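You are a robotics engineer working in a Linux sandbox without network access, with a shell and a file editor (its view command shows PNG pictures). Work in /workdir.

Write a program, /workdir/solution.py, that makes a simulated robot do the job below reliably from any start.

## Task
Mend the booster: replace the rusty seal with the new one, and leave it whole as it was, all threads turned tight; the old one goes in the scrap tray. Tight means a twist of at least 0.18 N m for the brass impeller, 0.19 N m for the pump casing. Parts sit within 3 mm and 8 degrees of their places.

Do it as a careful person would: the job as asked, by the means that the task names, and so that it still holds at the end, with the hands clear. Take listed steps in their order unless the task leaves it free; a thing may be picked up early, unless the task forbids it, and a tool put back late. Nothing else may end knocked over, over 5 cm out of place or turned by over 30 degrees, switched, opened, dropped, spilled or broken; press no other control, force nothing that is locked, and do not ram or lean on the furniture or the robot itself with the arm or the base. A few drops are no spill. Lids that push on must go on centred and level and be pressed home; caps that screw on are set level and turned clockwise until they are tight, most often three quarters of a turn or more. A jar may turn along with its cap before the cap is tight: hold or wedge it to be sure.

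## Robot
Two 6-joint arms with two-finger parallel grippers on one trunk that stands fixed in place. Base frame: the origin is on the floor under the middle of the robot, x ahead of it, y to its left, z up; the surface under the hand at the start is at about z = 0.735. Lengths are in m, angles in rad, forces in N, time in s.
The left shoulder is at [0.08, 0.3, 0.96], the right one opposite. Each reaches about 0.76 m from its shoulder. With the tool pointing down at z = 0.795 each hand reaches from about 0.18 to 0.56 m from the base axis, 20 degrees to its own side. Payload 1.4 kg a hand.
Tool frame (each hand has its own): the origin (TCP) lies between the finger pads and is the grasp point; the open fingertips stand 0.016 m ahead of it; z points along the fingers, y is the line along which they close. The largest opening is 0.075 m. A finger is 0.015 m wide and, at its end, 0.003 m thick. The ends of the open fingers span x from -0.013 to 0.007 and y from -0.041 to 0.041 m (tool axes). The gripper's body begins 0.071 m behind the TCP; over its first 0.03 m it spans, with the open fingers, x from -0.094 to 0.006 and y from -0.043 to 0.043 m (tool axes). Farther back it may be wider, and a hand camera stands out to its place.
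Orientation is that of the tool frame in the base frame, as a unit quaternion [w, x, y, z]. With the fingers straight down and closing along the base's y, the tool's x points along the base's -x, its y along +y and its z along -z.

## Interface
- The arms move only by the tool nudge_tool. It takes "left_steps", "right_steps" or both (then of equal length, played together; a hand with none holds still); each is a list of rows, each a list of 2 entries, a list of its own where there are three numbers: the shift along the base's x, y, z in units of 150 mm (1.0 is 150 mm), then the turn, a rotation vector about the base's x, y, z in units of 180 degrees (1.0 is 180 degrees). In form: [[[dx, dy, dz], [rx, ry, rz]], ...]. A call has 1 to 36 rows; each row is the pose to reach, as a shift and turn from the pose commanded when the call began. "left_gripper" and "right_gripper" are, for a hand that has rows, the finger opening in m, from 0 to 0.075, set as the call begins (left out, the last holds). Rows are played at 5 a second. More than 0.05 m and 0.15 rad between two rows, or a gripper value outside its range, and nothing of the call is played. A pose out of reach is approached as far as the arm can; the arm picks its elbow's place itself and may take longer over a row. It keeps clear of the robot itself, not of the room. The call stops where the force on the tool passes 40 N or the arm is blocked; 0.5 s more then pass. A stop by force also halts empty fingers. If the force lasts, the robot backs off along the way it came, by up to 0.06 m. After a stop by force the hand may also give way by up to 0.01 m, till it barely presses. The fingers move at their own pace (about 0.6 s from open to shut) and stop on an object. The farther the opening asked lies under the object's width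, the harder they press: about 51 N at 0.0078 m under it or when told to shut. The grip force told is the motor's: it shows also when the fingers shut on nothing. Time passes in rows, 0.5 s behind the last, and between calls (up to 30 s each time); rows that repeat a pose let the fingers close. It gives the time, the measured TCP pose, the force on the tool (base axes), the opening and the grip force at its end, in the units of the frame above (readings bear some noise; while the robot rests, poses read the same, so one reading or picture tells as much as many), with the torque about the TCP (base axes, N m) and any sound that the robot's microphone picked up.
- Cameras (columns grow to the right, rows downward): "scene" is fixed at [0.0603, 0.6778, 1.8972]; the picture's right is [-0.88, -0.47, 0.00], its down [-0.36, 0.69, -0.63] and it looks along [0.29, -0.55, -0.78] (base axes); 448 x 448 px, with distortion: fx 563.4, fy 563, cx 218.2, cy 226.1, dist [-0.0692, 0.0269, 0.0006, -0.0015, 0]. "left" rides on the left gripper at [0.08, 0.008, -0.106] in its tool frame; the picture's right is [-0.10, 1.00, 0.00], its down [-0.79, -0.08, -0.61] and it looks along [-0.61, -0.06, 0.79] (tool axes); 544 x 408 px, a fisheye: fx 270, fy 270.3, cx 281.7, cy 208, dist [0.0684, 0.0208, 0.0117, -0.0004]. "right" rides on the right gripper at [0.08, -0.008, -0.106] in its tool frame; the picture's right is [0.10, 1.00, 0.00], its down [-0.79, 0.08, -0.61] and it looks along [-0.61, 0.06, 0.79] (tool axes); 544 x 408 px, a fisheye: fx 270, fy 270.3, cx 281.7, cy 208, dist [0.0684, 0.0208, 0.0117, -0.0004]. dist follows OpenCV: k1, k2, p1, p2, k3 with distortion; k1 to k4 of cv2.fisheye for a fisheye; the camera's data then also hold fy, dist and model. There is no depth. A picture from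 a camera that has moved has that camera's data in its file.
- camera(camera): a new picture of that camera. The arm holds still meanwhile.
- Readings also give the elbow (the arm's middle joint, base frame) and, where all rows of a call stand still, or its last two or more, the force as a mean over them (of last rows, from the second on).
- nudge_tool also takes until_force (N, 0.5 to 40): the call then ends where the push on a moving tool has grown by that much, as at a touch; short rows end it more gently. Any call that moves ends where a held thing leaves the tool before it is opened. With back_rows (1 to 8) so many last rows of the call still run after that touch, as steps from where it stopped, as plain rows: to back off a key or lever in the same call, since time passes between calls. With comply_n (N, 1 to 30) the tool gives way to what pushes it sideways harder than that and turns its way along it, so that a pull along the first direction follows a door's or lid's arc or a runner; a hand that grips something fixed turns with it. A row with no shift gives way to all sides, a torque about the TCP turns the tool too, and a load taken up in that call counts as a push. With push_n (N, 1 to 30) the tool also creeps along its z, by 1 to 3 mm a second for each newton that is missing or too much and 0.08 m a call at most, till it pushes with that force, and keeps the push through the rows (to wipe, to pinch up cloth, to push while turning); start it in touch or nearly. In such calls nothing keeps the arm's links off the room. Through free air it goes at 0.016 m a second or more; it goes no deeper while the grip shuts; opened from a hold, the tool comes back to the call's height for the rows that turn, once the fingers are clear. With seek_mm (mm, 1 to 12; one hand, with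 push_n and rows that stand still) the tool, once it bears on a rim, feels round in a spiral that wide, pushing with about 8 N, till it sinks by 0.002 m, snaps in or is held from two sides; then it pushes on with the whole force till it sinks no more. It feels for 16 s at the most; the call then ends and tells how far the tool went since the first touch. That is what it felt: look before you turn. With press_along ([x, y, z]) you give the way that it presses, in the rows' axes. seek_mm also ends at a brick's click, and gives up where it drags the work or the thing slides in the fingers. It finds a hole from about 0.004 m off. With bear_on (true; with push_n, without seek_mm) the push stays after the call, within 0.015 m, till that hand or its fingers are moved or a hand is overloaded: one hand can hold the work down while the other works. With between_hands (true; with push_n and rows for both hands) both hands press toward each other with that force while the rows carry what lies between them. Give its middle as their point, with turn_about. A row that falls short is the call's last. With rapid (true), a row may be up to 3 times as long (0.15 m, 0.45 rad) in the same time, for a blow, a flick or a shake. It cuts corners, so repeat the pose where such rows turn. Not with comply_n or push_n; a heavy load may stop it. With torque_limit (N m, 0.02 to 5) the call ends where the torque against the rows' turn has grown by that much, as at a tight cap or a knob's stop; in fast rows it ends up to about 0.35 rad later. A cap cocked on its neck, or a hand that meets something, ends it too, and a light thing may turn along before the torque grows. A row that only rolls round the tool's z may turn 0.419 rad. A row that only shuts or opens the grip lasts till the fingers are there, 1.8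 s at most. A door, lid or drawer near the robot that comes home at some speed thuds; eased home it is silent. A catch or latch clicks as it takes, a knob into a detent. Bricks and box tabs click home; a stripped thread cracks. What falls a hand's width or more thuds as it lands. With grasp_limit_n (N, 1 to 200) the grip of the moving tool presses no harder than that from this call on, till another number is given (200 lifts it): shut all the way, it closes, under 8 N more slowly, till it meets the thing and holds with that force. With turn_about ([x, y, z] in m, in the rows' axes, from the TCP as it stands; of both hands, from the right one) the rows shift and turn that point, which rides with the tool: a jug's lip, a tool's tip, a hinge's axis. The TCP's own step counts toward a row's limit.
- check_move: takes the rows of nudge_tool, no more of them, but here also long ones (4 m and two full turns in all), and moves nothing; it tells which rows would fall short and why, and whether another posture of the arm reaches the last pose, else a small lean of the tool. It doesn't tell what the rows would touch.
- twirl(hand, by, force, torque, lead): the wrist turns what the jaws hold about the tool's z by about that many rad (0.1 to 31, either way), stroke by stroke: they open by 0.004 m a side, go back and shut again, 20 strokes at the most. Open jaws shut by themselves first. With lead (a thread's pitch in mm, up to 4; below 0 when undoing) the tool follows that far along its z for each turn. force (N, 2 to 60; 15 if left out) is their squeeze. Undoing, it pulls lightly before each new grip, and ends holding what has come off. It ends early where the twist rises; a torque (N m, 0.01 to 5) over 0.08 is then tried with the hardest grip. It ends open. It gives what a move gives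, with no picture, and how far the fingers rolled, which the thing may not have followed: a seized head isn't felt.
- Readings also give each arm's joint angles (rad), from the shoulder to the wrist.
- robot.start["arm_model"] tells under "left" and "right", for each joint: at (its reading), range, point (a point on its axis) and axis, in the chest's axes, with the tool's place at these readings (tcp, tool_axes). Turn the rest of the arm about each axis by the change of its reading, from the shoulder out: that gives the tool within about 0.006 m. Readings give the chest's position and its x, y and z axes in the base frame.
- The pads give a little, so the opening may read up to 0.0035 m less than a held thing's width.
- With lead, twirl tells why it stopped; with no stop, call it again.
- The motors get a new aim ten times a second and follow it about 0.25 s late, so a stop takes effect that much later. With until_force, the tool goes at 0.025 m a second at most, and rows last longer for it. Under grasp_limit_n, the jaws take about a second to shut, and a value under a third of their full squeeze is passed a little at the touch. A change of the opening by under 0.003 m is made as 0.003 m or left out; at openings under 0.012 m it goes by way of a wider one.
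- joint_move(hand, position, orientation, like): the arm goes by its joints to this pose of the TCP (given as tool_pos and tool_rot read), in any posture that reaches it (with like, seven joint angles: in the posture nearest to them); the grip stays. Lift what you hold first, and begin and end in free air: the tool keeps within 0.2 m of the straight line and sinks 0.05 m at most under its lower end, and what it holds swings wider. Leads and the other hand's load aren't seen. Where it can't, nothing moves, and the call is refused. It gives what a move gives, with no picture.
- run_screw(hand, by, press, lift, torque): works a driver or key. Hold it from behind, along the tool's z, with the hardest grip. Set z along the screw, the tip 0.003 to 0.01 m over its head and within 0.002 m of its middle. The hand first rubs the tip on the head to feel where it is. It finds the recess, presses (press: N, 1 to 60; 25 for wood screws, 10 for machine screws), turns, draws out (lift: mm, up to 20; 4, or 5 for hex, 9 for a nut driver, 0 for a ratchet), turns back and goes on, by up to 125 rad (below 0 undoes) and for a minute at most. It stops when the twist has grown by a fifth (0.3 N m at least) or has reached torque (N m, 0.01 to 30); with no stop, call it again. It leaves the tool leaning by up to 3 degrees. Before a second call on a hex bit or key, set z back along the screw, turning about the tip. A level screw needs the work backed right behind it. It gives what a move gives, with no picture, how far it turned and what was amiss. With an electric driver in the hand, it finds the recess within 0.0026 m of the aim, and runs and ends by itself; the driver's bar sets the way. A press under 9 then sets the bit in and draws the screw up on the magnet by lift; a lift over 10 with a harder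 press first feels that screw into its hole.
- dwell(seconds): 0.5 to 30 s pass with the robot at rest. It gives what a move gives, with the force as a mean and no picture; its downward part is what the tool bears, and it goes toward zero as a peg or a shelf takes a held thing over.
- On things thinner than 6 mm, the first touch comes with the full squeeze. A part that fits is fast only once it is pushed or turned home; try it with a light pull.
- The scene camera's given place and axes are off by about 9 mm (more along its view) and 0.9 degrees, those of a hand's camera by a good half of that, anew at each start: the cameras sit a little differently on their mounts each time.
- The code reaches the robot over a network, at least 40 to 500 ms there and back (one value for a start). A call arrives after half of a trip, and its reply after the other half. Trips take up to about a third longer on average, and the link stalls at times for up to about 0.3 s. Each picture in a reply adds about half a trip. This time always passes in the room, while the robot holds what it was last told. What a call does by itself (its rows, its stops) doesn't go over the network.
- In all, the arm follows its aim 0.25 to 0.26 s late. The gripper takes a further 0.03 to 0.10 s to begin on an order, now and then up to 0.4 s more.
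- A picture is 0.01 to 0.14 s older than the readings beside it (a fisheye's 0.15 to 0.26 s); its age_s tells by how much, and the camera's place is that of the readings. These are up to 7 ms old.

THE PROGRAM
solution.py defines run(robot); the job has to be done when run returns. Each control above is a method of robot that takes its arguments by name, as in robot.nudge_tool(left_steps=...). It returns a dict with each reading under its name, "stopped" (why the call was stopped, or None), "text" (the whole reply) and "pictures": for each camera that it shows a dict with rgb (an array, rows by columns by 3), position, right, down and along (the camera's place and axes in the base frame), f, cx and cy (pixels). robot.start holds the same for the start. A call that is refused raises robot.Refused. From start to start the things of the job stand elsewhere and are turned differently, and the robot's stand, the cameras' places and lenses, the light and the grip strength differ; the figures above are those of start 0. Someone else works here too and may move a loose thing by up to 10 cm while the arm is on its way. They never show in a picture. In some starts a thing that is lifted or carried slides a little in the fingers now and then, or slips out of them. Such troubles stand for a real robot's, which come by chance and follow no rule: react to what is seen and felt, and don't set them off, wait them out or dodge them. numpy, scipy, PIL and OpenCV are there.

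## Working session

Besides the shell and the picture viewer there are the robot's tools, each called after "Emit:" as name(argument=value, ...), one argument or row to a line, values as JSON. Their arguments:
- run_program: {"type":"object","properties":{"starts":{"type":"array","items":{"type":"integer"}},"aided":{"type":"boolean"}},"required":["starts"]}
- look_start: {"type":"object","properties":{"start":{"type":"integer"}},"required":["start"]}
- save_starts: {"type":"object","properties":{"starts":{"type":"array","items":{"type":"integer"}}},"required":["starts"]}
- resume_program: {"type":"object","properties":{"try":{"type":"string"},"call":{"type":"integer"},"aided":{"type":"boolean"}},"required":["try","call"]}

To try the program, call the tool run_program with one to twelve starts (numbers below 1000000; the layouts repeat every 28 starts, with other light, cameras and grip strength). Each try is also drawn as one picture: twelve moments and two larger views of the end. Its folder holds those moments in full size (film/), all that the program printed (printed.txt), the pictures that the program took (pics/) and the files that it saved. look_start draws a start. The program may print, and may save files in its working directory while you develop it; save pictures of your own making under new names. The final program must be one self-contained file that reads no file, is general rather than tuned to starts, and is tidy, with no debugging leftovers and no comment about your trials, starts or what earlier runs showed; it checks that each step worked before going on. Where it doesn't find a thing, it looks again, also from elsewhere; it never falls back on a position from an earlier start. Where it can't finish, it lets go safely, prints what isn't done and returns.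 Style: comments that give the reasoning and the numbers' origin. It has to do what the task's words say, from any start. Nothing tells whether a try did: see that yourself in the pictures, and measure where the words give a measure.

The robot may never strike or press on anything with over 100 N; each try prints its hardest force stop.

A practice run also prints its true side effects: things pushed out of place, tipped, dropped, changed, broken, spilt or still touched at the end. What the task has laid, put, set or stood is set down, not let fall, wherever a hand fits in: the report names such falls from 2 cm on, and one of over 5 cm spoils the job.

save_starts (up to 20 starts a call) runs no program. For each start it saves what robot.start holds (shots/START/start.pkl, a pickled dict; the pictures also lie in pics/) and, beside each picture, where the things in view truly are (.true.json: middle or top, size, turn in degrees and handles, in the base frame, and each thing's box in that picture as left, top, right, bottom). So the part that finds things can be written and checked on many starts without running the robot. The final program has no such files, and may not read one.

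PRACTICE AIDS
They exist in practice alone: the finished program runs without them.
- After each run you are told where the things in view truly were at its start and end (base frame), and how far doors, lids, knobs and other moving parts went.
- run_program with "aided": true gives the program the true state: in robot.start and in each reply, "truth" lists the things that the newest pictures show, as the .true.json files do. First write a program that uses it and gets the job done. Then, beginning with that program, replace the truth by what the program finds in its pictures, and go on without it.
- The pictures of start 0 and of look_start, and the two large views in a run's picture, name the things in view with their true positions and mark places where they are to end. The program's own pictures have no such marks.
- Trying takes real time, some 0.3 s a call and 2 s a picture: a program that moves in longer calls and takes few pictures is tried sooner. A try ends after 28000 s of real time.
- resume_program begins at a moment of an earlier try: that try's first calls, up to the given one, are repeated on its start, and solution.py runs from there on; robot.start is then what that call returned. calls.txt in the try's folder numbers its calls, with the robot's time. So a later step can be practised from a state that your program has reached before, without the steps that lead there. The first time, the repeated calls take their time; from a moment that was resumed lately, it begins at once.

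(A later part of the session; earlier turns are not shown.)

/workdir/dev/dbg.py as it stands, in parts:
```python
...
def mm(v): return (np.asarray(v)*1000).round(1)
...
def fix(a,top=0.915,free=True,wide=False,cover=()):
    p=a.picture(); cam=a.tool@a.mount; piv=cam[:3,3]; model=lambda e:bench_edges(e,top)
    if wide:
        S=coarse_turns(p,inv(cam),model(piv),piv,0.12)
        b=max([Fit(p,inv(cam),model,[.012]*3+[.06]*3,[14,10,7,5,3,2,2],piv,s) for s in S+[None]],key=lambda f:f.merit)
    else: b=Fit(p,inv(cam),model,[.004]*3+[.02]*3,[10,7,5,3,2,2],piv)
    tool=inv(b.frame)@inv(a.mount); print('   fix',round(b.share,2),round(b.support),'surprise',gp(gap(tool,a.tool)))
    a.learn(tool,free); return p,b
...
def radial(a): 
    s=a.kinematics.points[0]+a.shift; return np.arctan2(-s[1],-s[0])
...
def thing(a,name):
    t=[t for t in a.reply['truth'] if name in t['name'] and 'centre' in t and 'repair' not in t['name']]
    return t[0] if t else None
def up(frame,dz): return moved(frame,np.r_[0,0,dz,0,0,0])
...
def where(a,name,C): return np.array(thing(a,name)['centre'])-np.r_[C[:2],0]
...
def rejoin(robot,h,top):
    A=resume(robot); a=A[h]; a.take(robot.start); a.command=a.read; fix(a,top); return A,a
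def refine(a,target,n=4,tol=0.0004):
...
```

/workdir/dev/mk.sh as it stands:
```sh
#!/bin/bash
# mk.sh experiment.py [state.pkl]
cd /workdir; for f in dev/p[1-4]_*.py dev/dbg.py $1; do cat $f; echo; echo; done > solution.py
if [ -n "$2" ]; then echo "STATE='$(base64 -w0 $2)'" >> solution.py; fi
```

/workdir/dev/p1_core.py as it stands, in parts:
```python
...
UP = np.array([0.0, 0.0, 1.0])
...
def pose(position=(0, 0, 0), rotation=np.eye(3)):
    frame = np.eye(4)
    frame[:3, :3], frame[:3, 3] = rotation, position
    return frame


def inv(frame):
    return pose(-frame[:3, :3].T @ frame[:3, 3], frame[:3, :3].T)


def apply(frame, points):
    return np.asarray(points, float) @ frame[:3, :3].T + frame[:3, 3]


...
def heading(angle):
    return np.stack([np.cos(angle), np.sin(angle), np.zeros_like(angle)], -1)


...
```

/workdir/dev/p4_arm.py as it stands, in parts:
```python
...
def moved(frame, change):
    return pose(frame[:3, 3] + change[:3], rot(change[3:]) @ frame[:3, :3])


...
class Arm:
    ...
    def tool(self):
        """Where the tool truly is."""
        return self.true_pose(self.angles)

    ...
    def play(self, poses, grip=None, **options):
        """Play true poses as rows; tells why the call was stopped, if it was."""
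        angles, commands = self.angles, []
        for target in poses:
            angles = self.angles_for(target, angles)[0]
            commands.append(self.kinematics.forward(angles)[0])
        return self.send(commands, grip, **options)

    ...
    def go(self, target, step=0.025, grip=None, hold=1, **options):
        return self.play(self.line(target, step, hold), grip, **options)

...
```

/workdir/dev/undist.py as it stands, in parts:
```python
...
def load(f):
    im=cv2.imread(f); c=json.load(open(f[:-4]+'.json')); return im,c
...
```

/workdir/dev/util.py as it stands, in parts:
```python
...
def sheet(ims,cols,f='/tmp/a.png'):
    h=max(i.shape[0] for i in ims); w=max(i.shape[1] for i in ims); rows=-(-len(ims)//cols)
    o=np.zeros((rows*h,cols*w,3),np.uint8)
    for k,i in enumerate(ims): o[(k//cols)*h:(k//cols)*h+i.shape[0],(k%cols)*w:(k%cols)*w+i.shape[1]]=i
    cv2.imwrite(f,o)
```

```bash
cd /workdir; grep -v '  fix' $(ls -d runs/* | tail -1)/printed.txt | sed -e "s/{'stopped': \(.\{90\}\).*}/\1/" -e 's/booster pump body/body/' | cut -c1-250
```

```text
over t 675.1 read-cmd [-0.   3.5  5.8] [-0.3 -0.3  0.1] F [-1.4  2.2 -2.5] T [-0.01  0.06 -0.04] w 0.0398 51.2  pump casing [0.436, 0.003, 0.945] y-51.0 t1
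hold [ 6.6 -0.1 37.2]
     refine [ 1.9  0.6 -2.7] [ 0.3  0.6 -0.1]
     refine [-0.  -0.4 -2.7] [0.2 0.1 0. ]
     refine [-0.2 -0.   0.2] [ 0.2 -0.1 -0.1]
over t 685.5 read-cmd [0.9 2.4 6.1] [ 0.1 -0.6  0.2] F [ 0.2  0.1 -0.9] T [ 0.03  0.   -0.03] w 0.0398 51.0  pump casing [0.432, -0.001, 0.93] y-51.0 t0
down t 687.4 read-cmd [0.9 2.3 3.2] [ 0.3 -0.5  0.1] F [ 1.8 -1.  -1.2] T [ 0.02  0.04 -0.01] w 0.0398 51.1  pump casing [0.432, -0.001, 0.917] y-51.0 t1
down t 689.1 read-cmd [1.4 2.2 4. ] [ 0.3 -0.5  0.2] F [ 0.9 -0.8  0.2] T [0.01 0.01 0.02] w 0.0398 51.1  pump casing [0.432, -0.001, 0.908] y-51.0 t1
down t 690.9 read-cmd [0.8 2.4 3.4] [ 0.3 -0.5  0.2] F [ 2.4 -0.2  0.2] T [ 0.02  0.03 -0.01] w 0.0398 50.5  pump casing [0.432, 0.0, 0.897] y-51.0 t1
down t 692.7 read-cmd [1.2 2.4 4.2] [ 0.3 -0.5  0.2] F [ 0.4 -0.4 -1.1] T [-0.04 -0.01 -0.01] w 0.0398 50.9  pump casing [0.432, -0.001, 0.888] y-51.0 t1
down t 694.5 read-cmd [1.  3.4 7.7] [ 0.3 -0.6  0.3] F [-1.5 -0.5  1.2] T [0.26 0.2  0.07] w 0.0395 51.2  pump casing [0.432, 0.0, 0.882] y-51.0 t0
down t 696.2 read-cmd [ 0.4  1.9 17.2] [-0.  -1.2 -0.2] F [ 3.5 -4.2  7.9] T [0.6  0.35 0.  ] w 0.0395 51.4  pump casing [0.432, 0.0, 0.882] y-51.0 t0
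turn t 698.8 read-cmd [0.3 0.4 2.4] [-0.2 -0.4  0.1] F [-6.8  3.4 -4.5] T [-0.15 -0.29  0.05] w 0.0395 51.4  pump casing [0.432, 0.0, 0.881] y-90.0 t0 | body [0.439, 0.0, 0.808] y-90.0 t0
turn t 701.4 read-cmd [-1.4  0.1  4.4] [ 0.1  0.1 -0.9] F [-6.7  1.5 -4.7] T [-0.02 -0.52  0.03] w 0.0395 50.5  pump casing [0.432, 0.0, 0.881] y-131.0 t0 | body [0.439, 0.0, 0.808] y-90.0 t0
open t 703.2 read-cmd [3.5 1.  7.7] [-0.9 -0.  -0.3] F [ 1.3 -0.9  0.9] T [ 0.05 -0.02 -0.02] w 0.0647 0.1  pump casing [0.432, 0.0, 0.881] y-131.0 t0
turn t 712.2 read-cmd [ 2.8 -1.3 11.3] [-1.1 -1.5  0.9] F [-1.   0.8  0.7] T [-0.03  0.1   0.11] w 0.0392 51.0  pump casing [0.432, 0.0, 0.88] y170.0 t0 | body [0.439, 0.0, 0.808] y-90.0 t0
turn t 714.8 read-cmd [-1.8 -2.2 13.4] [-1.6  0.2 -0. ] F [-3.5  0.2 -0.9] T [0.19 0.08 0.02] w 0.0392 50.2  pump casing [0.432, 0.0, 0.88] y109.0 t0 | body [0.439, 0.0, 0.808] y-90.0 t0
open t 716.6 read-cmd [ 0.2 -1.6 11.7] [-1.4  0.2  0.1] F [-0.4 -0.5 -0.4] T [0.   0.01 0.  ] w 0.0652 0.1  pump casing [0.432, 0.0, 0.88] y109.0 t0
turn t 726.0 read-cmd [ 3.2 -1.8 10.5] [-1.  -1.5  0.3] F [ 1.  -1.4 -0.2] T [ 0.05 -0.03  0.1 ] w 0.0392 50.3  pump casing [0.432, 0.0, 0.879] y49.0 t0 | body [0.439, 0.0, 0.808] y-90.0 t0
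turn t 728.6 read-cmd [-1.4 -2.5 12.7] [-1.2  0.3 -0.4] F [-6.6  2.8  0.3] T [-0.18 -0.39  0.03] w 0.0392 50.7  pump casing [0.432, 0.0, 0.879] y-11.0 t0 | body [0.439, 0.0, 0.808] y-90.0 t0
open t 730.4 read-cmd [ 0.6 -0.  12.8] [-1.3  0.1  0. ] F [-2.2 -0.2 -0.6] T [-0.01  0.01  0.08] w 0.065 0.1  pump casing [0.432, 0.0, 0.879] y-11.0 t0
turn t 739.0 read-cmd [ 3.8 -1.7 10.5] [-1.2 -1.6  0.6] F [-1.6  1.7  0.9] T [-0.08  0.24  0.05] w 0.0392 50.6  pump casing [0.432, 0.0, 0.878] y-70.0 t0 | body [0.439, 0.0, 0.808] y-90.0 t0
turn t 741.6 read-cmd [-1.4 -3.3 12.7] [-1.5  0.4 -0.1] F [-8.7  2.7 -0.5] T [-0.22 -0.62  0.1 ] w 0.0392 50.9  pump casing [0.432, 0.0, 0.878] y-130.0 t0 | body [0.439, 0.0, 0.808] y-90.0 t0
open t 743.4 read-cmd [ 0.6 -1.1 12.8] [-1.7  0.2  0.1] F [-0.9 -0.8  0. ] T [ 0.01  0.02 -0.01] w 0.065 0.0  pump casing [0.432, 0.0, 0.878] y-131.0 t0
turn t 752.0 read-cmd [ 3.6 -1.6 10.7] [-1.2 -1.7  0.8] F [ 3.7 -1.8  1.5] T [0.13 0.23 0.07] w 0.0392 50.7  pump casing [0.432, 0.0, 0.877] y170.0 t0 | body [0.439, 0.0, 0.808] y-90.0 t0
turn t 754.6 read-cmd [-2.  -3.4 12.7] [-1.7  0.2  0.2] F [-3.9  1.   0.1] T [0.12 0.23 0.07] w 0.0392 50.3  pump casing [0.432, 0.0, 0.877] y110.0 t0 | body [0.439, 0.0, 0.808] y-90.0 t0
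open t 756.4 read-cmd [ 1.8 -0.2 10.8] [-1.8  0.2  0.4] F [-0.2 -0.7  1.1] T [0.04 0.02 0.01] w 0.065 0.0  pump casing [0.432, 0.0, 0.877] y110.0 t0
turn t 765.2 read-cmd [ 2.9 -0.9 10.3] [-1.2 -1.3  0.7] F [ 4.9 -4.8  2.1] T [0.27 0.26 0.06] w 0.0392 51.1  pump casing [0.432, 0.0, 0.876] y50.0 t0 | body [0.439, 0.0, 0.808] y-90.0 t0
turn t 767.8 read-cmd [-1.8 -2.4 12.2] [-1.4  0.1  0.2] F [ 0.3 -2.1  0.1] T [0.13 0.15 0.04] w 0.0392 50.9  pump casing [0.432, 0.0, 0.876] y-10.0 t0 | body [0.439, 0.0, 0.808] y-90.0 t0
open t 769.6 read-cmd [ 2.1  0.3 10.9] [-1.5  0.1  0.2] F [-0.1  0.   0.8] T [-0.01  0.01 -0.03] w 0.065 0.1  pump casing [0.432, 0.0, 0.876] y-10.0 t0
turn t 778.3 read-cmd [0. 0. 0.] [0. 0. 0.] F [-0.7  1.  -0.1] T [ 0.19 -0.08 -0.19] w 0.0392 50.4 'stopped in row 6 (left hand): the torque grew by the amount asked; the commanded pose is  pump casing [0.432, 0.0, 0.876] y-40.0 t0 | body [0.439, 0.0
0 yawlag -0.0 F [-2.1  0.7 -0.8] T [ 0.06  0.03 -0.13] 0.0392 51.2 [('pump c', -40.0, [0.432, 0.0, 0.876]), ('booste', -90.0, [0.439, 0.0, 0.808])]
1 yawlag 1.4 F [ 1.4 -0.9  0. ] T [0.03 0.03 0.04] 0.0392 50.6 [('pump c', -40.0, [0.432, 0.0, 0.876]), ('booste', -90.0, [0.439, 0.0, 0.808])]
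2 yawlag 2.4 F [ 2.2 -1.2  0.3] T [0.13 0.22 0.25] 0.0392 50.4 [('pump c', -40.0, [0.432, 0.0, 0.876]), ('booste', -90.0, [0.439, 0.0, 0.808])]
3 yawlag 2.7 F [ 0.5 -1.5  0.7] T [-0.04 -0.08  0.25] 0.0392 50.4 [('pump c', -42.0, [0.432, 0.0, 0.876]), ('booste', -90.0, [0.439, 0.0, 0.808])]
4 yawlag 3.0 F [ 0.9 -2.3  0.6] T [0.14 0.2  0.31] 0.0392 50.7 [('pump c', -43.0, [0.432, 0.0, 0.876]), ('booste', -90.0, [0.439, 0.0, 0.808])]
5 yawlag 3.0 F [-0.1 -2.  -0.8] T [ 0.19 -0.08  0.26] 0.0392 51.1 [('pump c', -44.0, [0.432, 0.0, 0.876]), ('booste', -90.0, [0.439, 0.0, 0.808])]
6 yawlag 3.0 F [ 0.6 -1.4  1.7] T [0.14 0.   0.31] 0.0392 51.1 [('pump c', -46.0, [0.432, 0.0, 0.876]), ('booste', -90.0, [0.439, 0.0, 0.808])]
7 yawlag 3.1 F [-0.3 -1.4  1.1] T [ 0.07 -0.1   0.32] 0.0392 50.8 [('pump c', -47.0, [0.432, 0.0, 0.876]), ('booste', -90.0, [0.439, 0.0, 0.808])]
8 yawlag 3.0 F [ 1.3 -1.6  0.6] T [0.17 0.11 0.29] 0.0392 50.2 [('pump c', -49.0, [0.432, 0.0, 0.876]), ('booste', -90.0, [0.439, 0.0, 0.808])]
9 yawlag 3.0 F [ 0.2 -1.4 -0.3] T [0.16 0.12 0.32] 0.0392 50.1 [('pump c', -50.0, [0.432, 0.0, 0.876]), ('booste', -90.0, [0.439, 0.0, 0.808])]
10 yawlag 3.6 F [-0.7 -0.9  0. ] T [ 0.17 -0.11  0.54] 0.0392 51.0 [('pump c', -51.0, [0.432, 0.0, 0.876]), ('booste', -90.0, [0.439, 0.0, 0.808])]
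11 yawlag 4.7 F [-0.9 -1.6 -0.2] T [ 0.36 -0.09  0.7 ] 0.0392 50.6 [('pump c', -51.0, [0.432, 0.0, 0.876]), ('booste', -90.0, [0.439, 0.0, 0.808])]
12 yawlag 5.8 F [-0.3 -2.6  0. ] T [ 0.23 -0.13  0.79] 0.0392 50.6 [('pump c', -51.0, [0.432, 0.0, 0.876]), ('booste', -90.0, [0.439, 0.0, 0.808])]
13 yawlag 6.6 F [-0.1 -3.5  0.7] T [ 0.25 -0.07  0.97] 0.0392 50.4 [('pump c', -51.0, [0.432, 0.0, 0.876]), ('booste', -90.0, [0.439, 0.0, 0.808])]
14 yawlag 7.9 F [-1.7 -2.1 -0.4] T [ 0.27 -0.18  1.16] 0.0392 50.8 [('pump c', -51.0, [0.432, 0.0, 0.876]), ('booste', -90.0, [0.439, 0.0, 0.808])]
15 yawlag 8.6 F [-1.5 -2.3  0.1] T [ 0.29 -0.22  1.34] 0.0392 51.4 [('pump c', -51.0, [0.432, 0.0, 0.876]), ('booste', -90.0, [0.439, 0.0, 0.808])]
```

```bash
cd /workdir; python3 - <<'EOF'
import sys; sys.path.insert(0,'dev')
from util import *
def at(run,ts,h='left'):
    out=[]
    P={f:json.load(open(f[:-4]+'.json')) for f in sorted(glob.glob(f'runs/{run}/pics/*_{h}.png'))}
    print(list(P.values())[0].keys(), len(P), list(P)[0], list(P)[-1])
    return P
for r in ['011_start0','013_start0','014_start0']: at(r,[])
print(open('runs/014_start0/pics/'+sorted(__import__('os').listdir('runs/014_start0/pics'))[0]).read()[:900])
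EOF
ls runs/014_start0/pics | grep png | head -20 | tr '\n' ' '; ls runs/013_start0/pics | grep png | head -40 | tr '\n' ' '; ls runs/011_start0/pics | grep png | head -24 | tr '\n' ' '
```

```text
dict_keys(['position', 'right', 'down', 'along', 'f', 'cx', 'cy', 'fy', 'dist', 'model', 'age_s']) 54 runs/011_start0/pics/358_left.png runs/011_start0/pics/479_left.png
dict_keys(['position', 'right', 'down', 'along', 'f', 'cx', 'cy', 'fy', 'dist', 'model', 'age_s']) 85 runs/013_start0/pics/483_left.png runs/013_start0/pics/665_left.png
dict_keys(['position', 'right', 'down', 'along', 'f', 'cx', 'cy', 'fy', 'dist', 'model', 'age_s']) 51 runs/014_start0/pics/545_left.png runs/014_start0/pics/657_left.png
{"position": [0.384, 0.3077, 1.0537], "right": [0.1426, 0.9874, 0.0698], "down": [0.5818, -0.1406, 0.8012], "along": [0.8008, -0.0737, -0.5944], "f": 270.0, "cx": 281.7, "cy": 208.0, "fy": 270.3, "dist": [0.0684, 0.0208, 0.0117, -0.0004], "model": "fisheye", "age_s": 0.193}
545_left.png 547_left.png 549_left.png 554_left.png 556_left.png 558_left.png 560_left.png 562_left.png 564_left.png 566_left.png 568_left.png 570_left.png 572_left.png 574_left.png 577_left.png 579_left.png 582_left.png 584_left.png 587_left.png 589_left.png 483_left.png 485_left.png 487_left.png 489_left.png 491_left.png 493_left.png 495_left.png 497_left.png 499_left.png 501_left.png 504_left.png 506_left.png 508_left.png 510_left.png 512_left.png 514_left.png 516_left.png 518_left.png 520_left.png 522_left.png 525_left.png 527_left.png 529_left.png 531_left.png 533_left.png 535_left.png 537_left.png 539_left.png 542_left.png 544_left.png 546_left.png 548_left.png 550_left.png 552_left.png 554_left.png 556_left.png 558_left.png 560_left.png 562_left.png 564_left.png 358_left.png 361_left.png 363_left.png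 365_left.png 367_left.png 369_left.png 372_left.png 374_left.png 376_left.png 378_left.png 380_left.png 382_left.png 384_left.png 386_left.png 388_left.png 390_left.png 392_left.png 394_left.png 396_left.png 398_left.png 401_left.png 404_left.png 406_left.png 408_left.png 
```

```bash
cd /workdir; python3 - <<'EOF'
import sys; sys.path.insert(0,'dev')
from util import *
fs=[f'runs/014_start0/pics/{n}_left.png' for n in (545,554,558,564)]+[f'runs/013_start0/pics/{n}_left.png' for n in (495,504,512,518)]+[f'runs/011_start0/pics/{n}_left.png' for n in (363,380,386,390)]
sheet([(255*(cv2.imread(f)/255.)**.75).astype(np.uint8) for f in fs],4)
EOF
```

```text
(no output)
```

View /tmp/a.png

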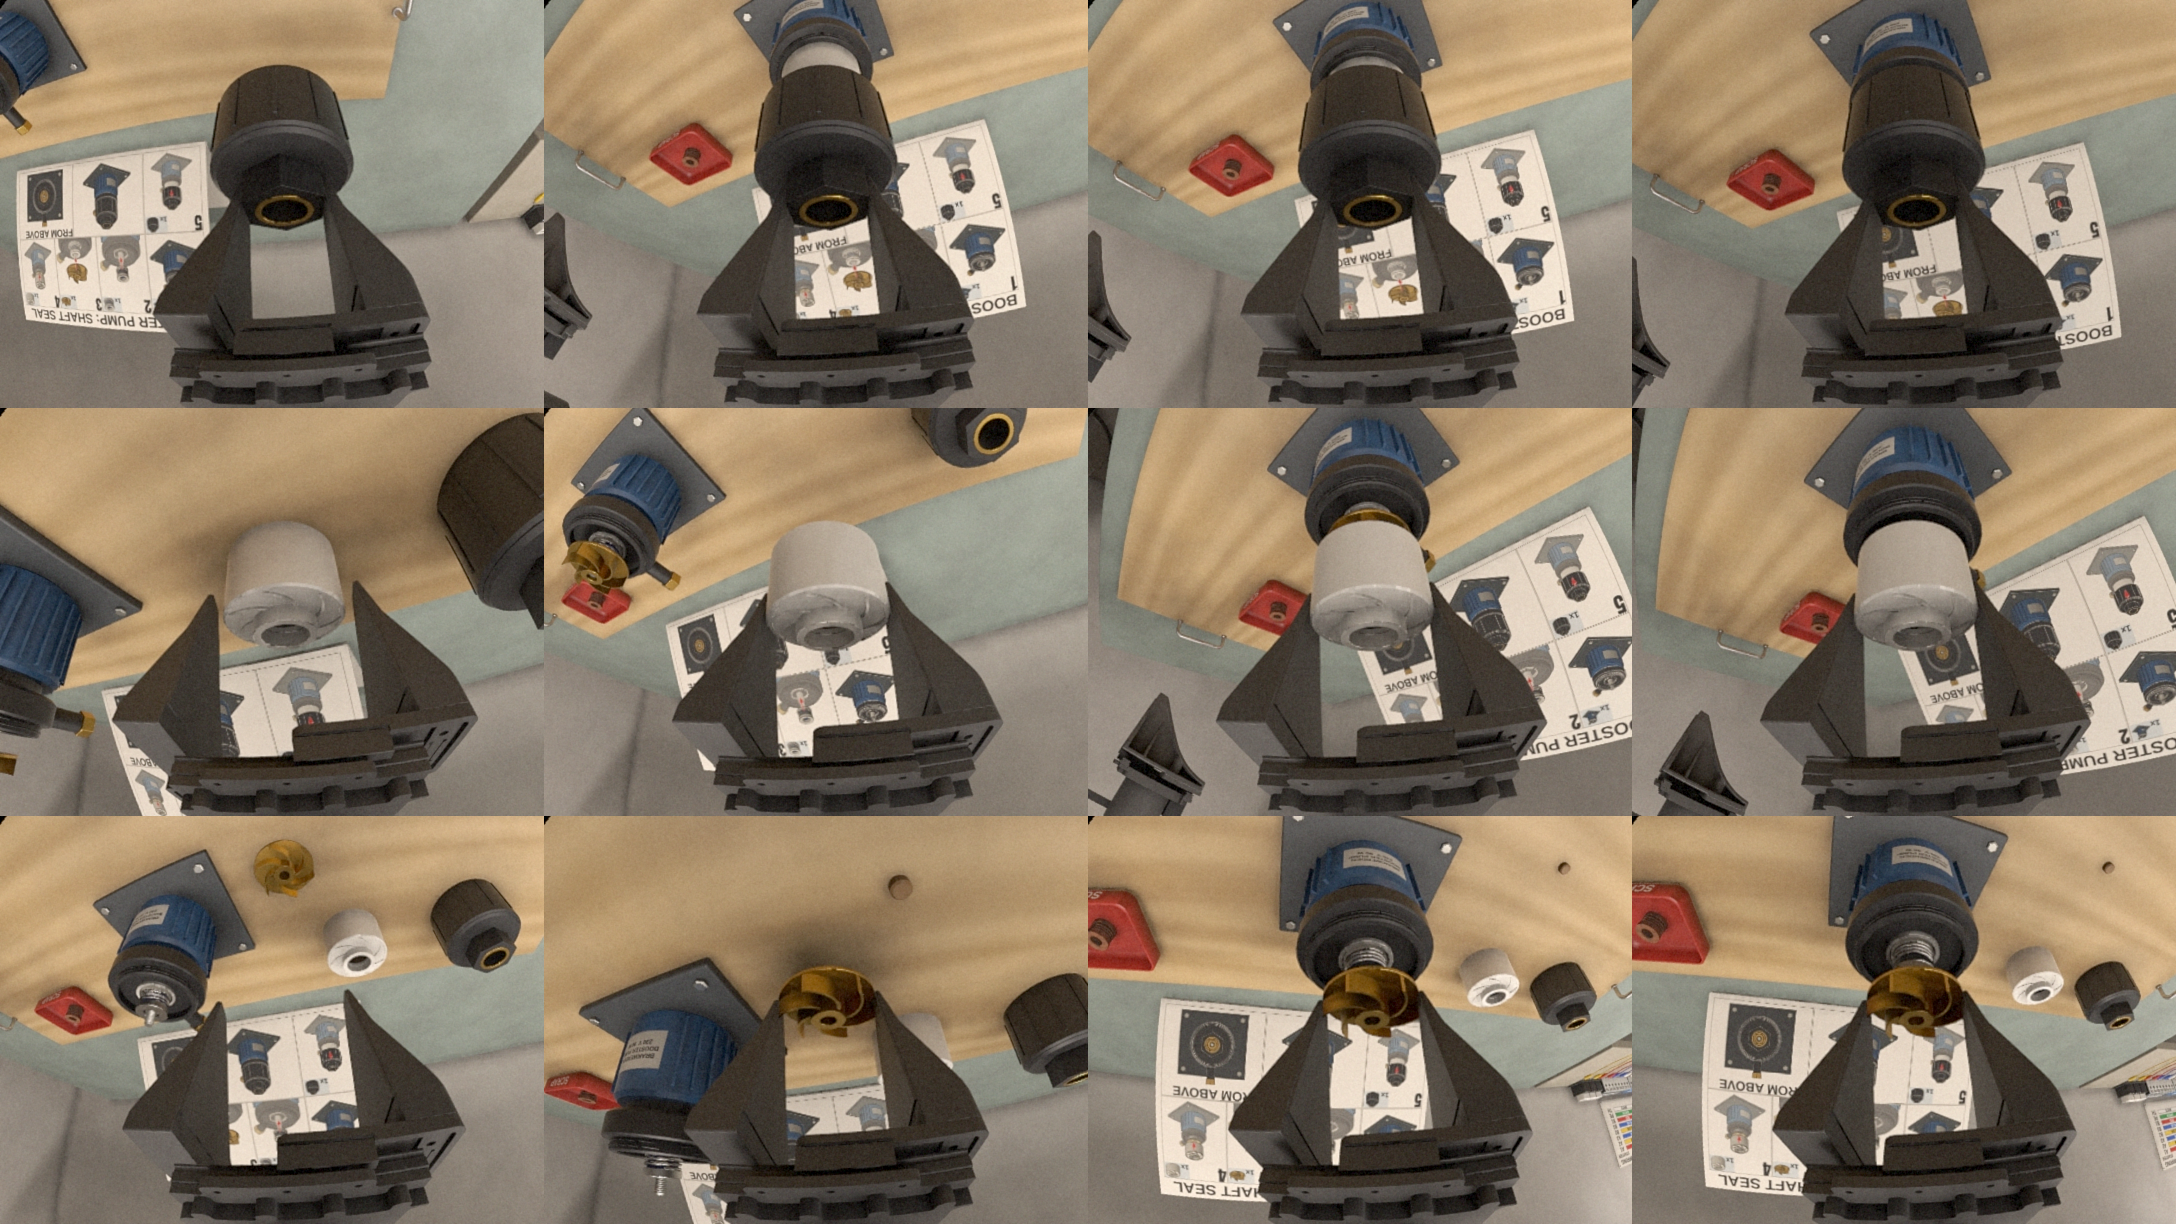

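```bash
cd /workdir; grep -E " 685.[45] " runs/014_start0/calls.txt; cat > /tmp/tol.py <<'EOF'
def run(robot):
    T=np.radians(22); D=np.radians; C=[0.432,0]
    A,a=rejoin(robot,'left',TOP); y0=radial(a); N=(NAME,)
    R=a.tool[:3,:3]; out=heading(np.array(y0)); side=np.cross(UP,out)
    hold=apply(inv(a.tool),where(a,NAME,C)); print('hold',mm(hold))
    def at(z,o): return pose(UP*z+o-R@hold,R)
    def say(tag):
        fix(a,TOP); t=thing(a,NAME); c=np.array(t['centre'])-[0.432,0,0]; print(tag,'part',mm([c@out,c@side]),c[2],'tilt',t['tilt'],'tool-says',mm([apply(a.tool,hold)@out,apply(a.tool,hold)@side,apply(a.tool,hold)[2]]),'F',a.force,'body',thing(a,'body')['centre'],thing(a,'body')['yaw']); return c
    for o in [(2,0),(0,2),(-3.5,0),(0,-3.5),(5,0),(0,5)]:
        o3=(o[0]*out+o[1]*side)*1e-3
        a.go(at(HOVER,o3),0.005); refine(a,at(HOVER,o3),3); print('== offset',o); c=say('hover'); hold=apply(inv(a.tool),c)
        base=a.aim; a.go(up(base,ENTRY-HOVER-0.012),0.002); c=say('down')
        if c[2]>ENTRY-0.003:
            b=a.aim
            a.play([moved(b,np.r_[r*heading(np.array(k*np.pi/4)),0,0,0]) for k,r in enumerate(np.r_[np.linspace(.002,.007,8),np.full(8,.007),np.linspace(.007,0,8)])]+[b]); say('wiggle')
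        a.go(up(base,0.006),0.003)
EOF
mk(){ (echo "NAME,TOP,HOVER,ENTRY=$1"; cat /tmp/tol.py) > /tmp/e9.py; dev/mk.sh /tmp/e9.py $2; }; mk "'new seal',0.9,0.887,0.868" runs/010_start0/state.pkl; declare -f mk > /tmp/mkf.sh
```

```text
495 685.5 s nudge_tool
```

Emit:
resume_program(
  try="010_start0",
  call=294,
  aided=true,
)

```text
start 0: the program ran to its end; ended at 577 s after 57 calls; force stops 0; side effects: bp seal is still touched; picture: runs/015_start0/film.png
truly, at the start (base frame, m): new seal middle [0.398, 0.193, 0.757], turned 146.0 degrees; pump casing middle [0.432, 0.0, 0.876], turned -90.0 degrees; scrap tray top [0.502, -0.255, 0.751], turned -90.0 degrees; scrap tray middle [0.502, -0.255, 0.759], turned -90.0 degrees; booster pump body middle [0.439, 0.0, 0.808], turned -90.0 degrees; seal repair kit board middle [0.432, 0.0, 0.757], turned -90.0 degrees; seal repair leaflet middle [0.744, -0.038, 0.868], turned -91.0 degrees
truly, at the end (base frame, m): new seal middle [0.433, 0.004, 0.887], turned 124.0 degrees; white diffuser middle [0.503, 0.169, 0.771], turned -71.0 degrees; brass impeller middle [0.411, 0.12, 0.754], turned -115.0 degrees; pump casing middle [0.499, 0.299, 0.783], turned -31.0 degrees; rusty seal middle [0.502, -0.253, 0.761], turned -127.0 degrees; scrap tray top [0.502, -0.255, 0.751], turned -90.0 degrees; booster pump body middle [0.439, 0.0, 0.808], turned -90.0 degrees; seal repair kit board middle [0.432, 0.0, 0.757], turned -90.0 degrees; scrap tray middle [0.502, -0.255, 0.759], turned -90.0 degrees; seal repair leaflet middle [0.744, -0.038, 0.868], turned -91.0 degrees
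tool-says [ -0.1   0.6 854.4] F [-2.1  1.2 -1.4] body [0.439, 0.0, 0.808] -90.0
     refine [ 0.8  1.  -2.7] [0.1 0.5 0.1]
     refine [-0.5 -0.  -1.6] [ 0.2  0.3 -0.1]
     refine [-0.  -0.5  0.4] [-0.1  0.   0.1]
== offset (-3.5, 0)
   fix 0.93 216 surprise [-0.5  0.   0.1] [ 0.  -0.2  0. ]
hover part [-3.6 -0.3] 0.887 tilt 3 tool-says [ -4.2   0.2 886.8] F [-0.1  0.1 -0.3] body [0.439, 0.0, 0.808] -90.0
   fix 0.93 208 surprise [0.9 0.  0.2] [ 0.1  0.1 -0.1]
down part [-0.8 -0.6] 0.86 tilt 3 tool-says [ -0.2  -0.3 860.1] F [ 0.8  0.  -0.1] body [0.439, 0.0, 0.808] -90.0
     refine [-0.3  1.4  0.3] [0.2 0.2 0.1]
     refine [1.2 0.4 0.6] [-0.  -0.2 -0.1]
     refine [-1.  -0.3 -1.1] [-0.1 -0.  -0.1]
== offset (0, -3.5)
   fix 0.93 211 surprise [-1.  -0.1 -0.3] [-0.2 -0.1 -0. ]
hover part [-0.3 -2.8] 0.888 tilt 3 tool-says [ -0.1  -3.4 887.8] F [-0.1  1.4  0.9] body [0.439, 0.0, 0.808] -90.0
   fix 0.94 207 surprise [0.6 0.2 0.3] [0.2 0.1 0.1]
down part [ 0.4 -2.2] 0.868 tilt 3 tool-says [  0.5  -2.2 868.1] F [-0.1  0.1  4.7] body [0.439, 0.0, 0.808] -90.0
   fix 0.93 205 surprise [0.4 0.6 0. ] [-0.2  0.   0. ]
wiggle part [ 0.4 -2.2] 0.868 tilt 3 tool-says [  0.7  -1.8 868.2] F [-1.6  1.3  3.7] body [0.439, 0.0, 0.808] -90.0
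     refine [-0.   0.1  1.3] [-0.2 -0.1  0.2]
== offset (5, 0)
   fix 0.93 206 surprise [-1.2 -1.  -0.2] [ 0.  -0.  -0.1]
hover part [ 4.8 -1.3] 0.885 tilt 2 tool-says [  4.7  -1.6 885.4] F [ 0.   0.2 -0.8] body [0.439, 0.0, 0.808] -90.0
   fix 0.93 201 surprise [0.1 0.2 0.5] [-0.2 -0.1 -0.1]
down part [ 6.2 -1.5] 0.88 tilt 3 tool-says [  6.2  -1.3 880. ] F [ 0.  -0.1  9.6] body [0.439, 0.0, 0.808] -90.0
   fix 0.93 185 surprise [ 0.6  0.6 -0. ] [-0.   0.1  0.1]
wiggle part [12.6 -1.5] 0.881 tilt 5 tool-says [ 13.2  -1.1 880.7] F [-2.   1.4  6.7] body [0.439, 0.0, 0.808] -90.0
     refine [-1.4 -1.5  0.1] [0.1 0.3 0.1]
     refine [-0.3 -0.1 -2.8] [ 0.1  0.2 -0. ]
     refine [-0.2 -0.3 -1. ] [ 0.1  0.1 -0.2]
== offset (0, 5)
   fix 0.93 212 surprise [-0.5 -0.1 -0.2] [ 0.2 -0.1  0.1]
hover part [-0.9  4.4] 0.888 tilt 2 tool-says [ -0.4   5.  887.8] F [-0.9  0.5 -0.6] body [0.439, 0.0, 0.808] -90.0
   fix 0.94 208 surprise [ 0.1 -0.5 -0.1] [ 0.   0.1 -0.1]
down part [0.3 2.8] 0.868 tilt 2 tool-says [  0.3   2.7 867.9] F [ 1.5 -0.1  5.3] body [0.439, 0.0, 0.808] -90.0
   fix 0.93 204 surprise [0.3 0.6 0.3] [-0.1  0.   0.1]
wiggle part [1. 2.] 0.868 tilt 3 tool-says [  0.6   2.4 868. ] F [-2.7  1.8  3. ] body [0.439, 0.0, 0.808] -90.0
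```

```bash
cd /workdir; grep -v '  fix' $(ls -d runs/* | tail -1)/printed.txt | cut -c1-250; . /tmp/mkf.sh; mk "'imp',0.89,0.884,0.875" runs/011_start0/state.pkl
```

```text
hold [-0.3  0.  12.1]
     refine [0.8 0.4 2.8] [-0.2 -0.2 -0.2]
     refine [ 0.2 -1.2  3.3] [ 0.1 -0.4  0.2]
     refine [ 0.2  0.5 -0.4] [-0.1 -0.2  0.1]
== offset (2, 0)
hover part [ 1.4 -0.2] 0.886 tilt 2 tool-says [  2.4   0.1 887.1] F [-0.8  0.1 -0.7] body [0.439, 0.0, 0.808] -90.0
down part [3.6 0.3] 0.88 tilt 4 tool-says [  3.6  -0.2 880.2] F [-0.6  1.7  9. ] body [0.439, 0.0, 0.808] -90.0
wiggle part [ 4.2 -0.5] 0.88 tilt 4 tool-says [  3.7  -0.4 880.2] F [-2.4  2.8  6.1] body [0.439, 0.0, 0.808] -90.0
     refine [ 0.4 -0.7 -1.3] [-0.1  0.2  0.1]
     refine [-0.6 -0.3 -1.9] [ 0.1  0.2 -0.3]
     refine [-0.6  0.6 -0.5] [-0.1  0.  -0. ]
== offset (0, 2)
hover part [1. 2.] 0.887 tilt 2 tool-says [  0.8   1.6 887.1] F [ 1.1 -0.7 -0.1] body [0.439, 0.0, 0.808] -90.0
down part [1. 2.] 0.868 tilt 3 tool-says [  0.9   2.  867.7] F [ 1.  -1.   6.5] body [0.439, 0.0, 0.808] -90.0
wiggle part [0. 0.] 0.855 tilt 2 tool-says [ -0.1   0.6 854.4] F [-2.1  1.2 -1.4] body [0.439, 0.0, 0.808] -90.0
     refine [ 0.8  1.  -2.7] [0.1 0.5 0.1]
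     refine [-0.5 -0.  -1.6] [ 0.2  0.3 -0.1]
     refine [-0.  -0.5  0.4] [-0.1  0.   0.1]
== offset (-3.5, 0)
hover part [-3.6 -0.3] 0.887 tilt 3 tool-says [ -4.2   0.2 886.8] F [-0.1  0.1 -0.3] body [0.439, 0.0, 0.808] -90.0
down part [-0.8 -0.6] 0.86 tilt 3 tool-says [ -0.2  -0.3 860.1] F [ 0.8  0.  -0.1] body [0.439, 0.0, 0.808] -90.0
     refine [-0.3  1.4  0.3] [0.2 0.2 0.1]
     refine [1.2 0.4 0.6] [-0.  -0.2 -0.1]
     refine [-1.  -0.3 -1.1] [-0.1 -0.  -0.1]
== offset (0, -3.5)
hover part [-0.3 -2.8] 0.888 tilt 3 tool-says [ -0.1  -3.4 887.8] F [-0.1  1.4  0.9] body [0.439, 0.0, 0.808] -90.0
down part [ 0.4 -2.2] 0.868 tilt 3 tool-says [  0.5  -2.2 868.1] F [-0.1  0.1  4.7] body [0.439, 0.0, 0.808] -90.0
wiggle part [ 0.4 -2.2] 0.868 tilt 3 tool-says [  0.7  -1.8 868.2] F [-1.6  1.3  3.7] body [0.439, 0.0, 0.808] -90.0
     refine [-0.   0.1  1.3] [-0.2 -0.1  0.2]
== offset (5, 0)
hover part [ 4.8 -1.3] 0.885 tilt 2 tool-says [  4.7  -1.6 885.4] F [ 0.   0.2 -0.8] body [0.439, 0.0, 0.808] -90.0
down part [ 6.2 -1.5] 0.88 tilt 3 tool-says [  6.2  -1.3 880. ] F [ 0.  -0.1  9.6] body [0.439, 0.0, 0.808] -90.0
wiggle part [12.6 -1.5] 0.881 tilt 5 tool-says [ 13.2  -1.1 880.7] F [-2.   1.4  6.7] body [0.439, 0.0, 0.808] -90.0
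     refine [-1.4 -1.5  0.1] [0.1 0.3 0.1]
     refine [-0.3 -0.1 -2.8] [ 0.1  0.2 -0. ]
     refine [-0.2 -0.3 -1. ] [ 0.1  0.1 -0.2]
== offset (0, 5)
hover part [-0.9  4.4] 0.888 tilt 2 tool-says [ -0.4   5.  887.8] F [-0.9  0.5 -0.6] body [0.439, 0.0, 0.808] -90.0
down part [0.3 2.8] 0.868 tilt 2 tool-says [  0.3   2.7 867.9] F [ 1.5 -0.1  5.3] body [0.439, 0.0, 0.808] -90.0
wiggle part [1. 2.] 0.868 tilt 3 tool-says [  0.6   2.4 868. ] F [-2.7  1.8  3. ] body [0.439, 0.0, 0.808] -90.0
```

Emit:
resume_program(
  try="011_start0",
  call=341,
  aided=true,
)

```text
start 0: the program ran to its end; ended at 599 s after 54 calls; force stops 0; side effects: bp impeller is still touched; picture: runs/016_start0/film.png
truly, at the start (base frame, m): new seal middle [0.398, 0.193, 0.757], turned 146.0 degrees; pump casing middle [0.432, 0.0, 0.876], turned -90.0 degrees; scrap tray top [0.502, -0.255, 0.751], turned -90.0 degrees; scrap tray middle [0.502, -0.255, 0.759], turned -90.0 degrees; booster pump body middle [0.439, 0.0, 0.808], turned -90.0 degrees; seal repair kit board middle [0.432, 0.0, 0.757], turned -90.0 degrees; seal repair leaflet middle [0.744, -0.038, 0.868], turned -91.0 degrees
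truly, at the end (base frame, m): new seal middle [0.432, 0.0, 0.849], turned 118.0 degrees; white diffuser middle [0.503, 0.169, 0.771], turned -71.0 degrees; brass impeller middle [0.435, 0.005, 0.888], turned -85.0 degrees; pump casing middle [0.499, 0.299, 0.783], turned -31.0 degrees; rusty seal middle [0.503, -0.254, 0.761], turned -126.0 degrees; scrap tray top [0.502, -0.255, 0.751], turned -90.0 degrees; booster pump body middle [0.439, 0.0, 0.808], turned -90.0 degrees; seal repair kit board middle [0.432, 0.0, 0.757], turned -90.0 degrees; scrap tray middle [0.502, -0.255, 0.759], turned -90.0 degrees; seal repair leaflet middle [0.744, -0.038, 0.868], turned -91.0 degrees
1 -0. ] [-0.1  0.   0.1]
hover part [-4.2  0.5] 0.885 tilt 0 tool-says [ -3.8  -0.  884.9] F [-1.7  1.8 -2.2] body [0.439, 0.0, 0.808] -90.0
   fix 0.85 161 surprise [ 0.6 -0.   0.4] [ 0. -0.  0.]
down part [-2.8  0.3] 0.877 tilt 0 tool-says [ -3.1   0.4 877.1] F [ 1.9 -1.3  4.4] body [0.439, 0.0, 0.808] -90.0
   fix 0.85 160 surprise [-0.3 -0.2 -0.4] [-0.  -0.  -0.1]
wiggle part [0. 0.] 0.87 tilt 0 tool-says [ -0.4   0.4 868.9] F [-2.8  1.2 -1.2] body [0.439, 0.0, 0.808] -90.0
     refine [0.7 1.6 1.1] [0.1 0.1 0. ]
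     refine [ 1.5 -1.   4. ] [-0.3 -0.3  0. ]
     refine [ 0.2  0.1 -1.5] [0.  0.1 0.1]
== offset (0, -3.5)
   fix 0.87 164 surprise [-0.2  0.3 -0.3] [ 0.  -0.   0.2]
hover part [ 0.3 -3.6] 0.886 tilt 1 tool-says [ -0.5  -3.6 885.2] F [-0.2 -0.6 -0.4] body [0.439, 0.0, 0.808] -90.0
   fix 0.86 162 surprise [-0.  -0.6  0.4] [ 0.   0.  -0.2]
down part [ 2.3 -4.6] 0.877 tilt 0 tool-says [  2.7  -3.8 877. ] F [ 0.6 -1.6  3.5] body [0.439, 0.0, 0.808] -90.0
   fix 0.85 156 surprise [ 0.5  0.4 -0. ] [-0.   0.   0.1]
wiggle part [ 6.7 -3.7] 0.877 tilt 1 tool-says [  7.1  -3.8 877.3] F [-0.7  0.4  1.5] body [0.439, 0.0, 0.808] -90.0
     refine [-2.  -1.  -0.7] [-0.   0.3 -0.1]
     refine [-0.7  0.   0.6] [-0.1  0.  -0.1]
     refine [ 1.  -0.5  2.7] [-0.2 -0.2  0.1]
== offset (5, 0)
   fix 0.85 154 surprise [-0.   0.5  0. ] [-0.   0.1  0.1]
hover part [ 2.8 -0.3] 0.881 tilt 1 tool-says [  3.5   0.1 881.3] F [ 0.4 -1.1  0.6] body [0.439, 0.0, 0.808] -90.0
   fix 0.85 155 surprise [ 0.3 -0.2  0.4] [ 0.  -0.1  0.1]
down part [3.6 0.3] 0.877 tilt 1 tool-says [  3.6  -0.4 876.7] F [ 1.2 -1.4  6.9] body [0.439, 0.0, 0.808] -90.0
   fix 0.86 149 surprise [-0.3  0.1 -0.3] [-0.   0.  -0.1]
wiggle part [ 7.8 -0.2] 0.877 tilt 1 tool-says [  7.7  -0.2 876.8] F [-1.9  0.5  2.9] body [0.439, 0.0, 0.808] -90.0
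     refine [-0.4 -2.1 -1.2] [-0.   0.3 -0.2]
     refine [-0.7 -0.4 -4.4] [ 0.4  0.3 -0.2]
     refine [-0.6 -0.2  1.1] [0.2 0.1 0.1]
== offset (0, 5)
   fix 0.84 146 surprise [-0.2 -0.  -0.2] [-0. -0. -0.]
hover part [0.7 5.6] 0.883 tilt 1 tool-says [  0.2   5.3 882.7] F [ 0.7 -1.1  0.1] body [0.439, 0.0, 0.808] -90.0
   fix 0.84 147 surprise [0.5 0.4 0.6] [ 0.  -0.   0.2]
down part [0.7 5.6] 0.877 tilt 0 tool-says [  0.6   5.6 876.9] F [-1.8  0.8  5.1] body [0.439, 0.0, 0.808] -90.0
   fix 0.84 142 surprise [-0.1 -0.1 -0.2] [-0.  -0.  -0.1]
wiggle part [3.5 5.3] 0.877 tilt 1 tool-says [  4.    5.6 877.1] F [-0.6 -0.1  2.7] body [0.439, 0.0, 0.808] -90.0
```

```bash
cd /workdir; grep -v -e '  fix' -e refine $(ls -d runs/* | tail -1)/printed.txt | cut -c1-250; . /tmp/mkf.sh; mk "'diff',0.92,0.904,0.868" runs/013_start0/state.pkl
```

```text
hold [-1.   0.2 13.2]
== offset (2, 0)
hover part [3.  1.1] 0.884 tilt 1 tool-says [  2.4   0.5 884.2] F [ 0.6 -0.1 -0.9] body [0.439, 0.0, 0.808] -90.0
down part [3.6 0.3] 0.877 tilt 1 tool-says [  3.3   1.1 876.8] F [ 0.9 -2.5  6.4] body [0.439, 0.0, 0.808] -90.0
wiggle part [4.4 0.9] 0.877 tilt 2 tool-says [  4.6   1.3 876.9] F [-2.   1.4  1.9] body [0.439, 0.0, 0.808] -90.0
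== offset (0, 2)
hover part [-0.6  0.8] 0.884 tilt 1 tool-says [ -0.6   1.6 883.8] F [ 0.3 -0.7 -1. ] body [0.439, 0.0, 0.808] -90.0
down part [0. 0.] 0.87 tilt 0 tool-says [ -0.2  -0.2 869.7] F [ 1.4 -1.7  1.6] body [0.439, 0.0, 0.808] -90.0
== offset (-3.5, 0)
hover part [-4.2  0.5] 0.885 tilt 0 tool-says [ -3.8  -0.  884.9] F [-1.7  1.8 -2.2] body [0.439, 0.0, 0.808] -90.0
down part [-2.8  0.3] 0.877 tilt 0 tool-says [ -3.1   0.4 877.1] F [ 1.9 -1.3  4.4] body [0.439, 0.0, 0.808] -90.0
wiggle part [0. 0.] 0.87 tilt 0 tool-says [ -0.4   0.4 868.9] F [-2.8  1.2 -1.2] body [0.439, 0.0, 0.808] -90.0
== offset (0, -3.5)
hover part [ 0.3 -3.6] 0.886 tilt 1 tool-says [ -0.5  -3.6 885.2] F [-0.2 -0.6 -0.4] body [0.439, 0.0, 0.808] -90.0
down part [ 2.3 -4.6] 0.877 tilt 0 tool-says [  2.7  -3.8 877. ] F [ 0.6 -1.6  3.5] body [0.439, 0.0, 0.808] -90.0
wiggle part [ 6.7 -3.7] 0.877 tilt 1 tool-says [  7.1  -3.8 877.3] F [-0.7  0.4  1.5] body [0.439, 0.0, 0.808] -90.0
== offset (5, 0)
hover part [ 2.8 -0.3] 0.881 tilt 1 tool-says [  3.5   0.1 881.3] F [ 0.4 -1.1  0.6] body [0.439, 0.0, 0.808] -90.0
down part [3.6 0.3] 0.877 tilt 1 tool-says [  3.6  -0.4 876.7] F [ 1.2 -1.4  6.9] body [0.439, 0.0, 0.808] -90.0
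wiggle part [ 7.8 -0.2] 0.877 tilt 1 tool-says [  7.7  -0.2 876.8] F [-1.9  0.5  2.9] body [0.439, 0.0, 0.808] -90.0
== offset (0, 5)
hover part [0.7 5.6] 0.883 tilt 1 tool-says [  0.2   5.3 882.7] F [ 0.7 -1.1  0.1] body [0.439, 0.0, 0.808] -90.0
down part [0.7 5.6] 0.877 tilt 0 tool-says [  0.6   5.6 876.9] F [-1.8  0.8  5.1] body [0.439, 0.0, 0.808] -90.0
wiggle part [3.5 5.3] 0.877 tilt 1 tool-says [  4.    5.6 877.1] F [-0.6 -0.1  2.7] body [0.439, 0.0, 0.808] -90.0
```

Emit:
resume_program(
  try="013_start0",
  call=456,
  aided=true,
)

```text
start 0: the program ran to its end; ended at 795 s after 59 calls; force stops 0; side effects: bp diffuser is still touched; picture: runs/017_start0/film.png
truly, at the start (base frame, m): new seal middle [0.398, 0.193, 0.757], turned 146.0 degrees; pump casing middle [0.432, 0.0, 0.876], turned -90.0 degrees; scrap tray top [0.502, -0.255, 0.751], turned -90.0 degrees; scrap tray middle [0.502, -0.255, 0.759], turned -90.0 degrees; booster pump body middle [0.439, 0.0, 0.808], turned -90.0 degrees; seal repair kit board middle [0.432, 0.0, 0.757], turned -90.0 degrees; seal repair leaflet middle [0.744, -0.038, 0.868], turned -91.0 degrees
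truly, at the end (base frame, m): new seal middle [0.429, 0.001, 0.849], turned 118.0 degrees; white diffuser middle [0.439, -0.006, 0.881], turned -92.0 degrees; brass impeller middle [0.429, 0.001, 0.866], turned -101.0 degrees; pump casing middle [0.499, 0.299, 0.783], turned -31.0 degrees; rusty seal middle [0.503, -0.254, 0.761], turned -126.0 degrees; scrap tray top [0.502, -0.255, 0.751], turned -90.0 degrees; booster pump body middle [0.436, 0.001, 0.808], turned -91.0 degrees; seal repair kit board middle [0.432, 0.0, 0.757], turned -90.0 degrees; scrap tray middle [0.502, -0.255, 0.759], turned -90.0 degrees; seal repair leaflet middle [0.744, -0.038, 0.868], turned -91.0 degrees
.95 196 surprise [-0.  -1.  -0.5] [ 0.2 -0.  -0. ]
hover part [-2.8  0.3] 0.907 tilt 12 tool-says [ -3.3  -0.7 904.7] F [ 0.1  0.7 -0.5] body [0.439, 0.0, 0.808] -90.0
   fix 0.93 192 surprise [-0.6  0.3  0.3] [-0.2  0.1  0. ]
down part [ 1.4 -0.2] 0.868 tilt 11 tool-says [  1.6   0.2 868.6] F [ 1.1 -1.1  2.2] body [0.439, 0.0, 0.808] -90.0
   fix 0.92 191 surprise [0.4 0.8 0. ] [-0. -0.  0.]
wiggle part [ 1.4 -0.2] 0.868 tilt 11 tool-says [  1.5   0.3 868.5] F [-2.   1.   1.2] body [0.439, 0.0, 0.808] -90.0
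     refine [1.  2.2 0.8] [0.  0.2 0.3]
     refine [-0.2  0.2  0.6] [-0.   0.2 -0.2]
== offset (0, -3.5)
   fix 0.93 187 surprise [ 0.1 -1.1 -0.4] [ 0.  -0.  -0.1]
hover part [ 0.9 -4.4] 0.903 tilt 12 tool-says [  1.1  -4.3 903. ] F [-1.3 -0.4 -0.4] body [0.439, 0.0, 0.808] -90.0
   fix 0.94 195 surprise [0.4 1.3 0.4] [ 0.1 -0.1  0.2]
down part [ 1.4 -0.2] 0.869 tilt 12 tool-says [  1.6  -0.2 868.8] F [-0.5  0.6  4.9] body [0.439, 0.0, 0.808] -90.0
   fix 0.94 194 surprise [0.2 0.8 0.1] [0.1 0.1 0.1]
wiggle part [ 1.4 -0.2] 0.868 tilt 9 tool-says [  1.1   0.1 868.3] F [-3.1  2.6  4. ] body [0.439, 0.0, 0.808] -90.0
     refine [-1.5  0.6 -1.2] [0.1 0.1 0.3]
     refine [ 0.7 -0.3  2.3] [-0.1 -0.3 -0.4]
     refine [0.1 0.  1.1] [-0.1 -0.1  0.1]
== offset (5, 0)
   fix 0.93 181 surprise [-0.1 -1.4 -0.8] [-0.1  0.  -0.1]
hover part [ 6.2 -1.5] 0.902 tilt 10 tool-says [  5.7  -1.2 902.1] F [-0.8  0.3 -0.5] body [0.439, 0.0, 0.808] -90.0
   fix 0.93 172 surprise [-0.   0.3  1. ] [ 0.  -0.1 -0. ]
down part [12.8 -0.1] 0.885 tilt 26 tool-says [ 14.8   0.4 883.8] F [-0.8  0.4  6.1] body [0.439, 0.0, 0.808] -90.0
   fix 0.93 176 surprise [ 0.3  0.8 -0.4] [-0.1  0.1  0. ]
wiggle part [11.4  0.1] 0.876 tilt 38 tool-says [ 14.3   0.2 873.3] F [-2.8  2.   2.8] body [0.439, 0.0, 0.808] -90.0
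     refine [  9.8  -7.2 -29.2] [-0.1 -0.2  0.6]
     refine [-1.   0.6 -1.8] [0.3 0.4 0.3]
     refine [ 0.2 -1.3 -1.4] [-0.1 -0.  -0.3]
== offset (0, 5)
   fix 0.77 156 surprise [ 3.3 -3.1  1.2] [ 0.1  0.9 -0.1]
hover part [-1.7  3.8] 0.906 tilt 29 tool-says [  3.3   5.4 906.5] F [-2.3  2.1  1.2] body [0.436, 0.001, 0.808] -91.0
   fix 0.79 156 surprise [0.7 1.6 1.2] [ 0.  -0.1  0.1]
down part [-1.7  3.8] 0.905 tilt 26 tool-says [ -1.3   3.8 905.1] F [-2.4  2.5 17.5] body [0.436, 0.001, 0.808] -91.0
   fix 0.8 146 surprise [-1.6 -1.  -1.3] [-0.2  0.1 -0.2]
wiggle part [11.4  0.1] 0.877 tilt 43 tool-says [ 12.5  -0.5 874. ] F [-1.3  1.3  3.8] body [0.436, 0.001, 0.808] -91.0
```

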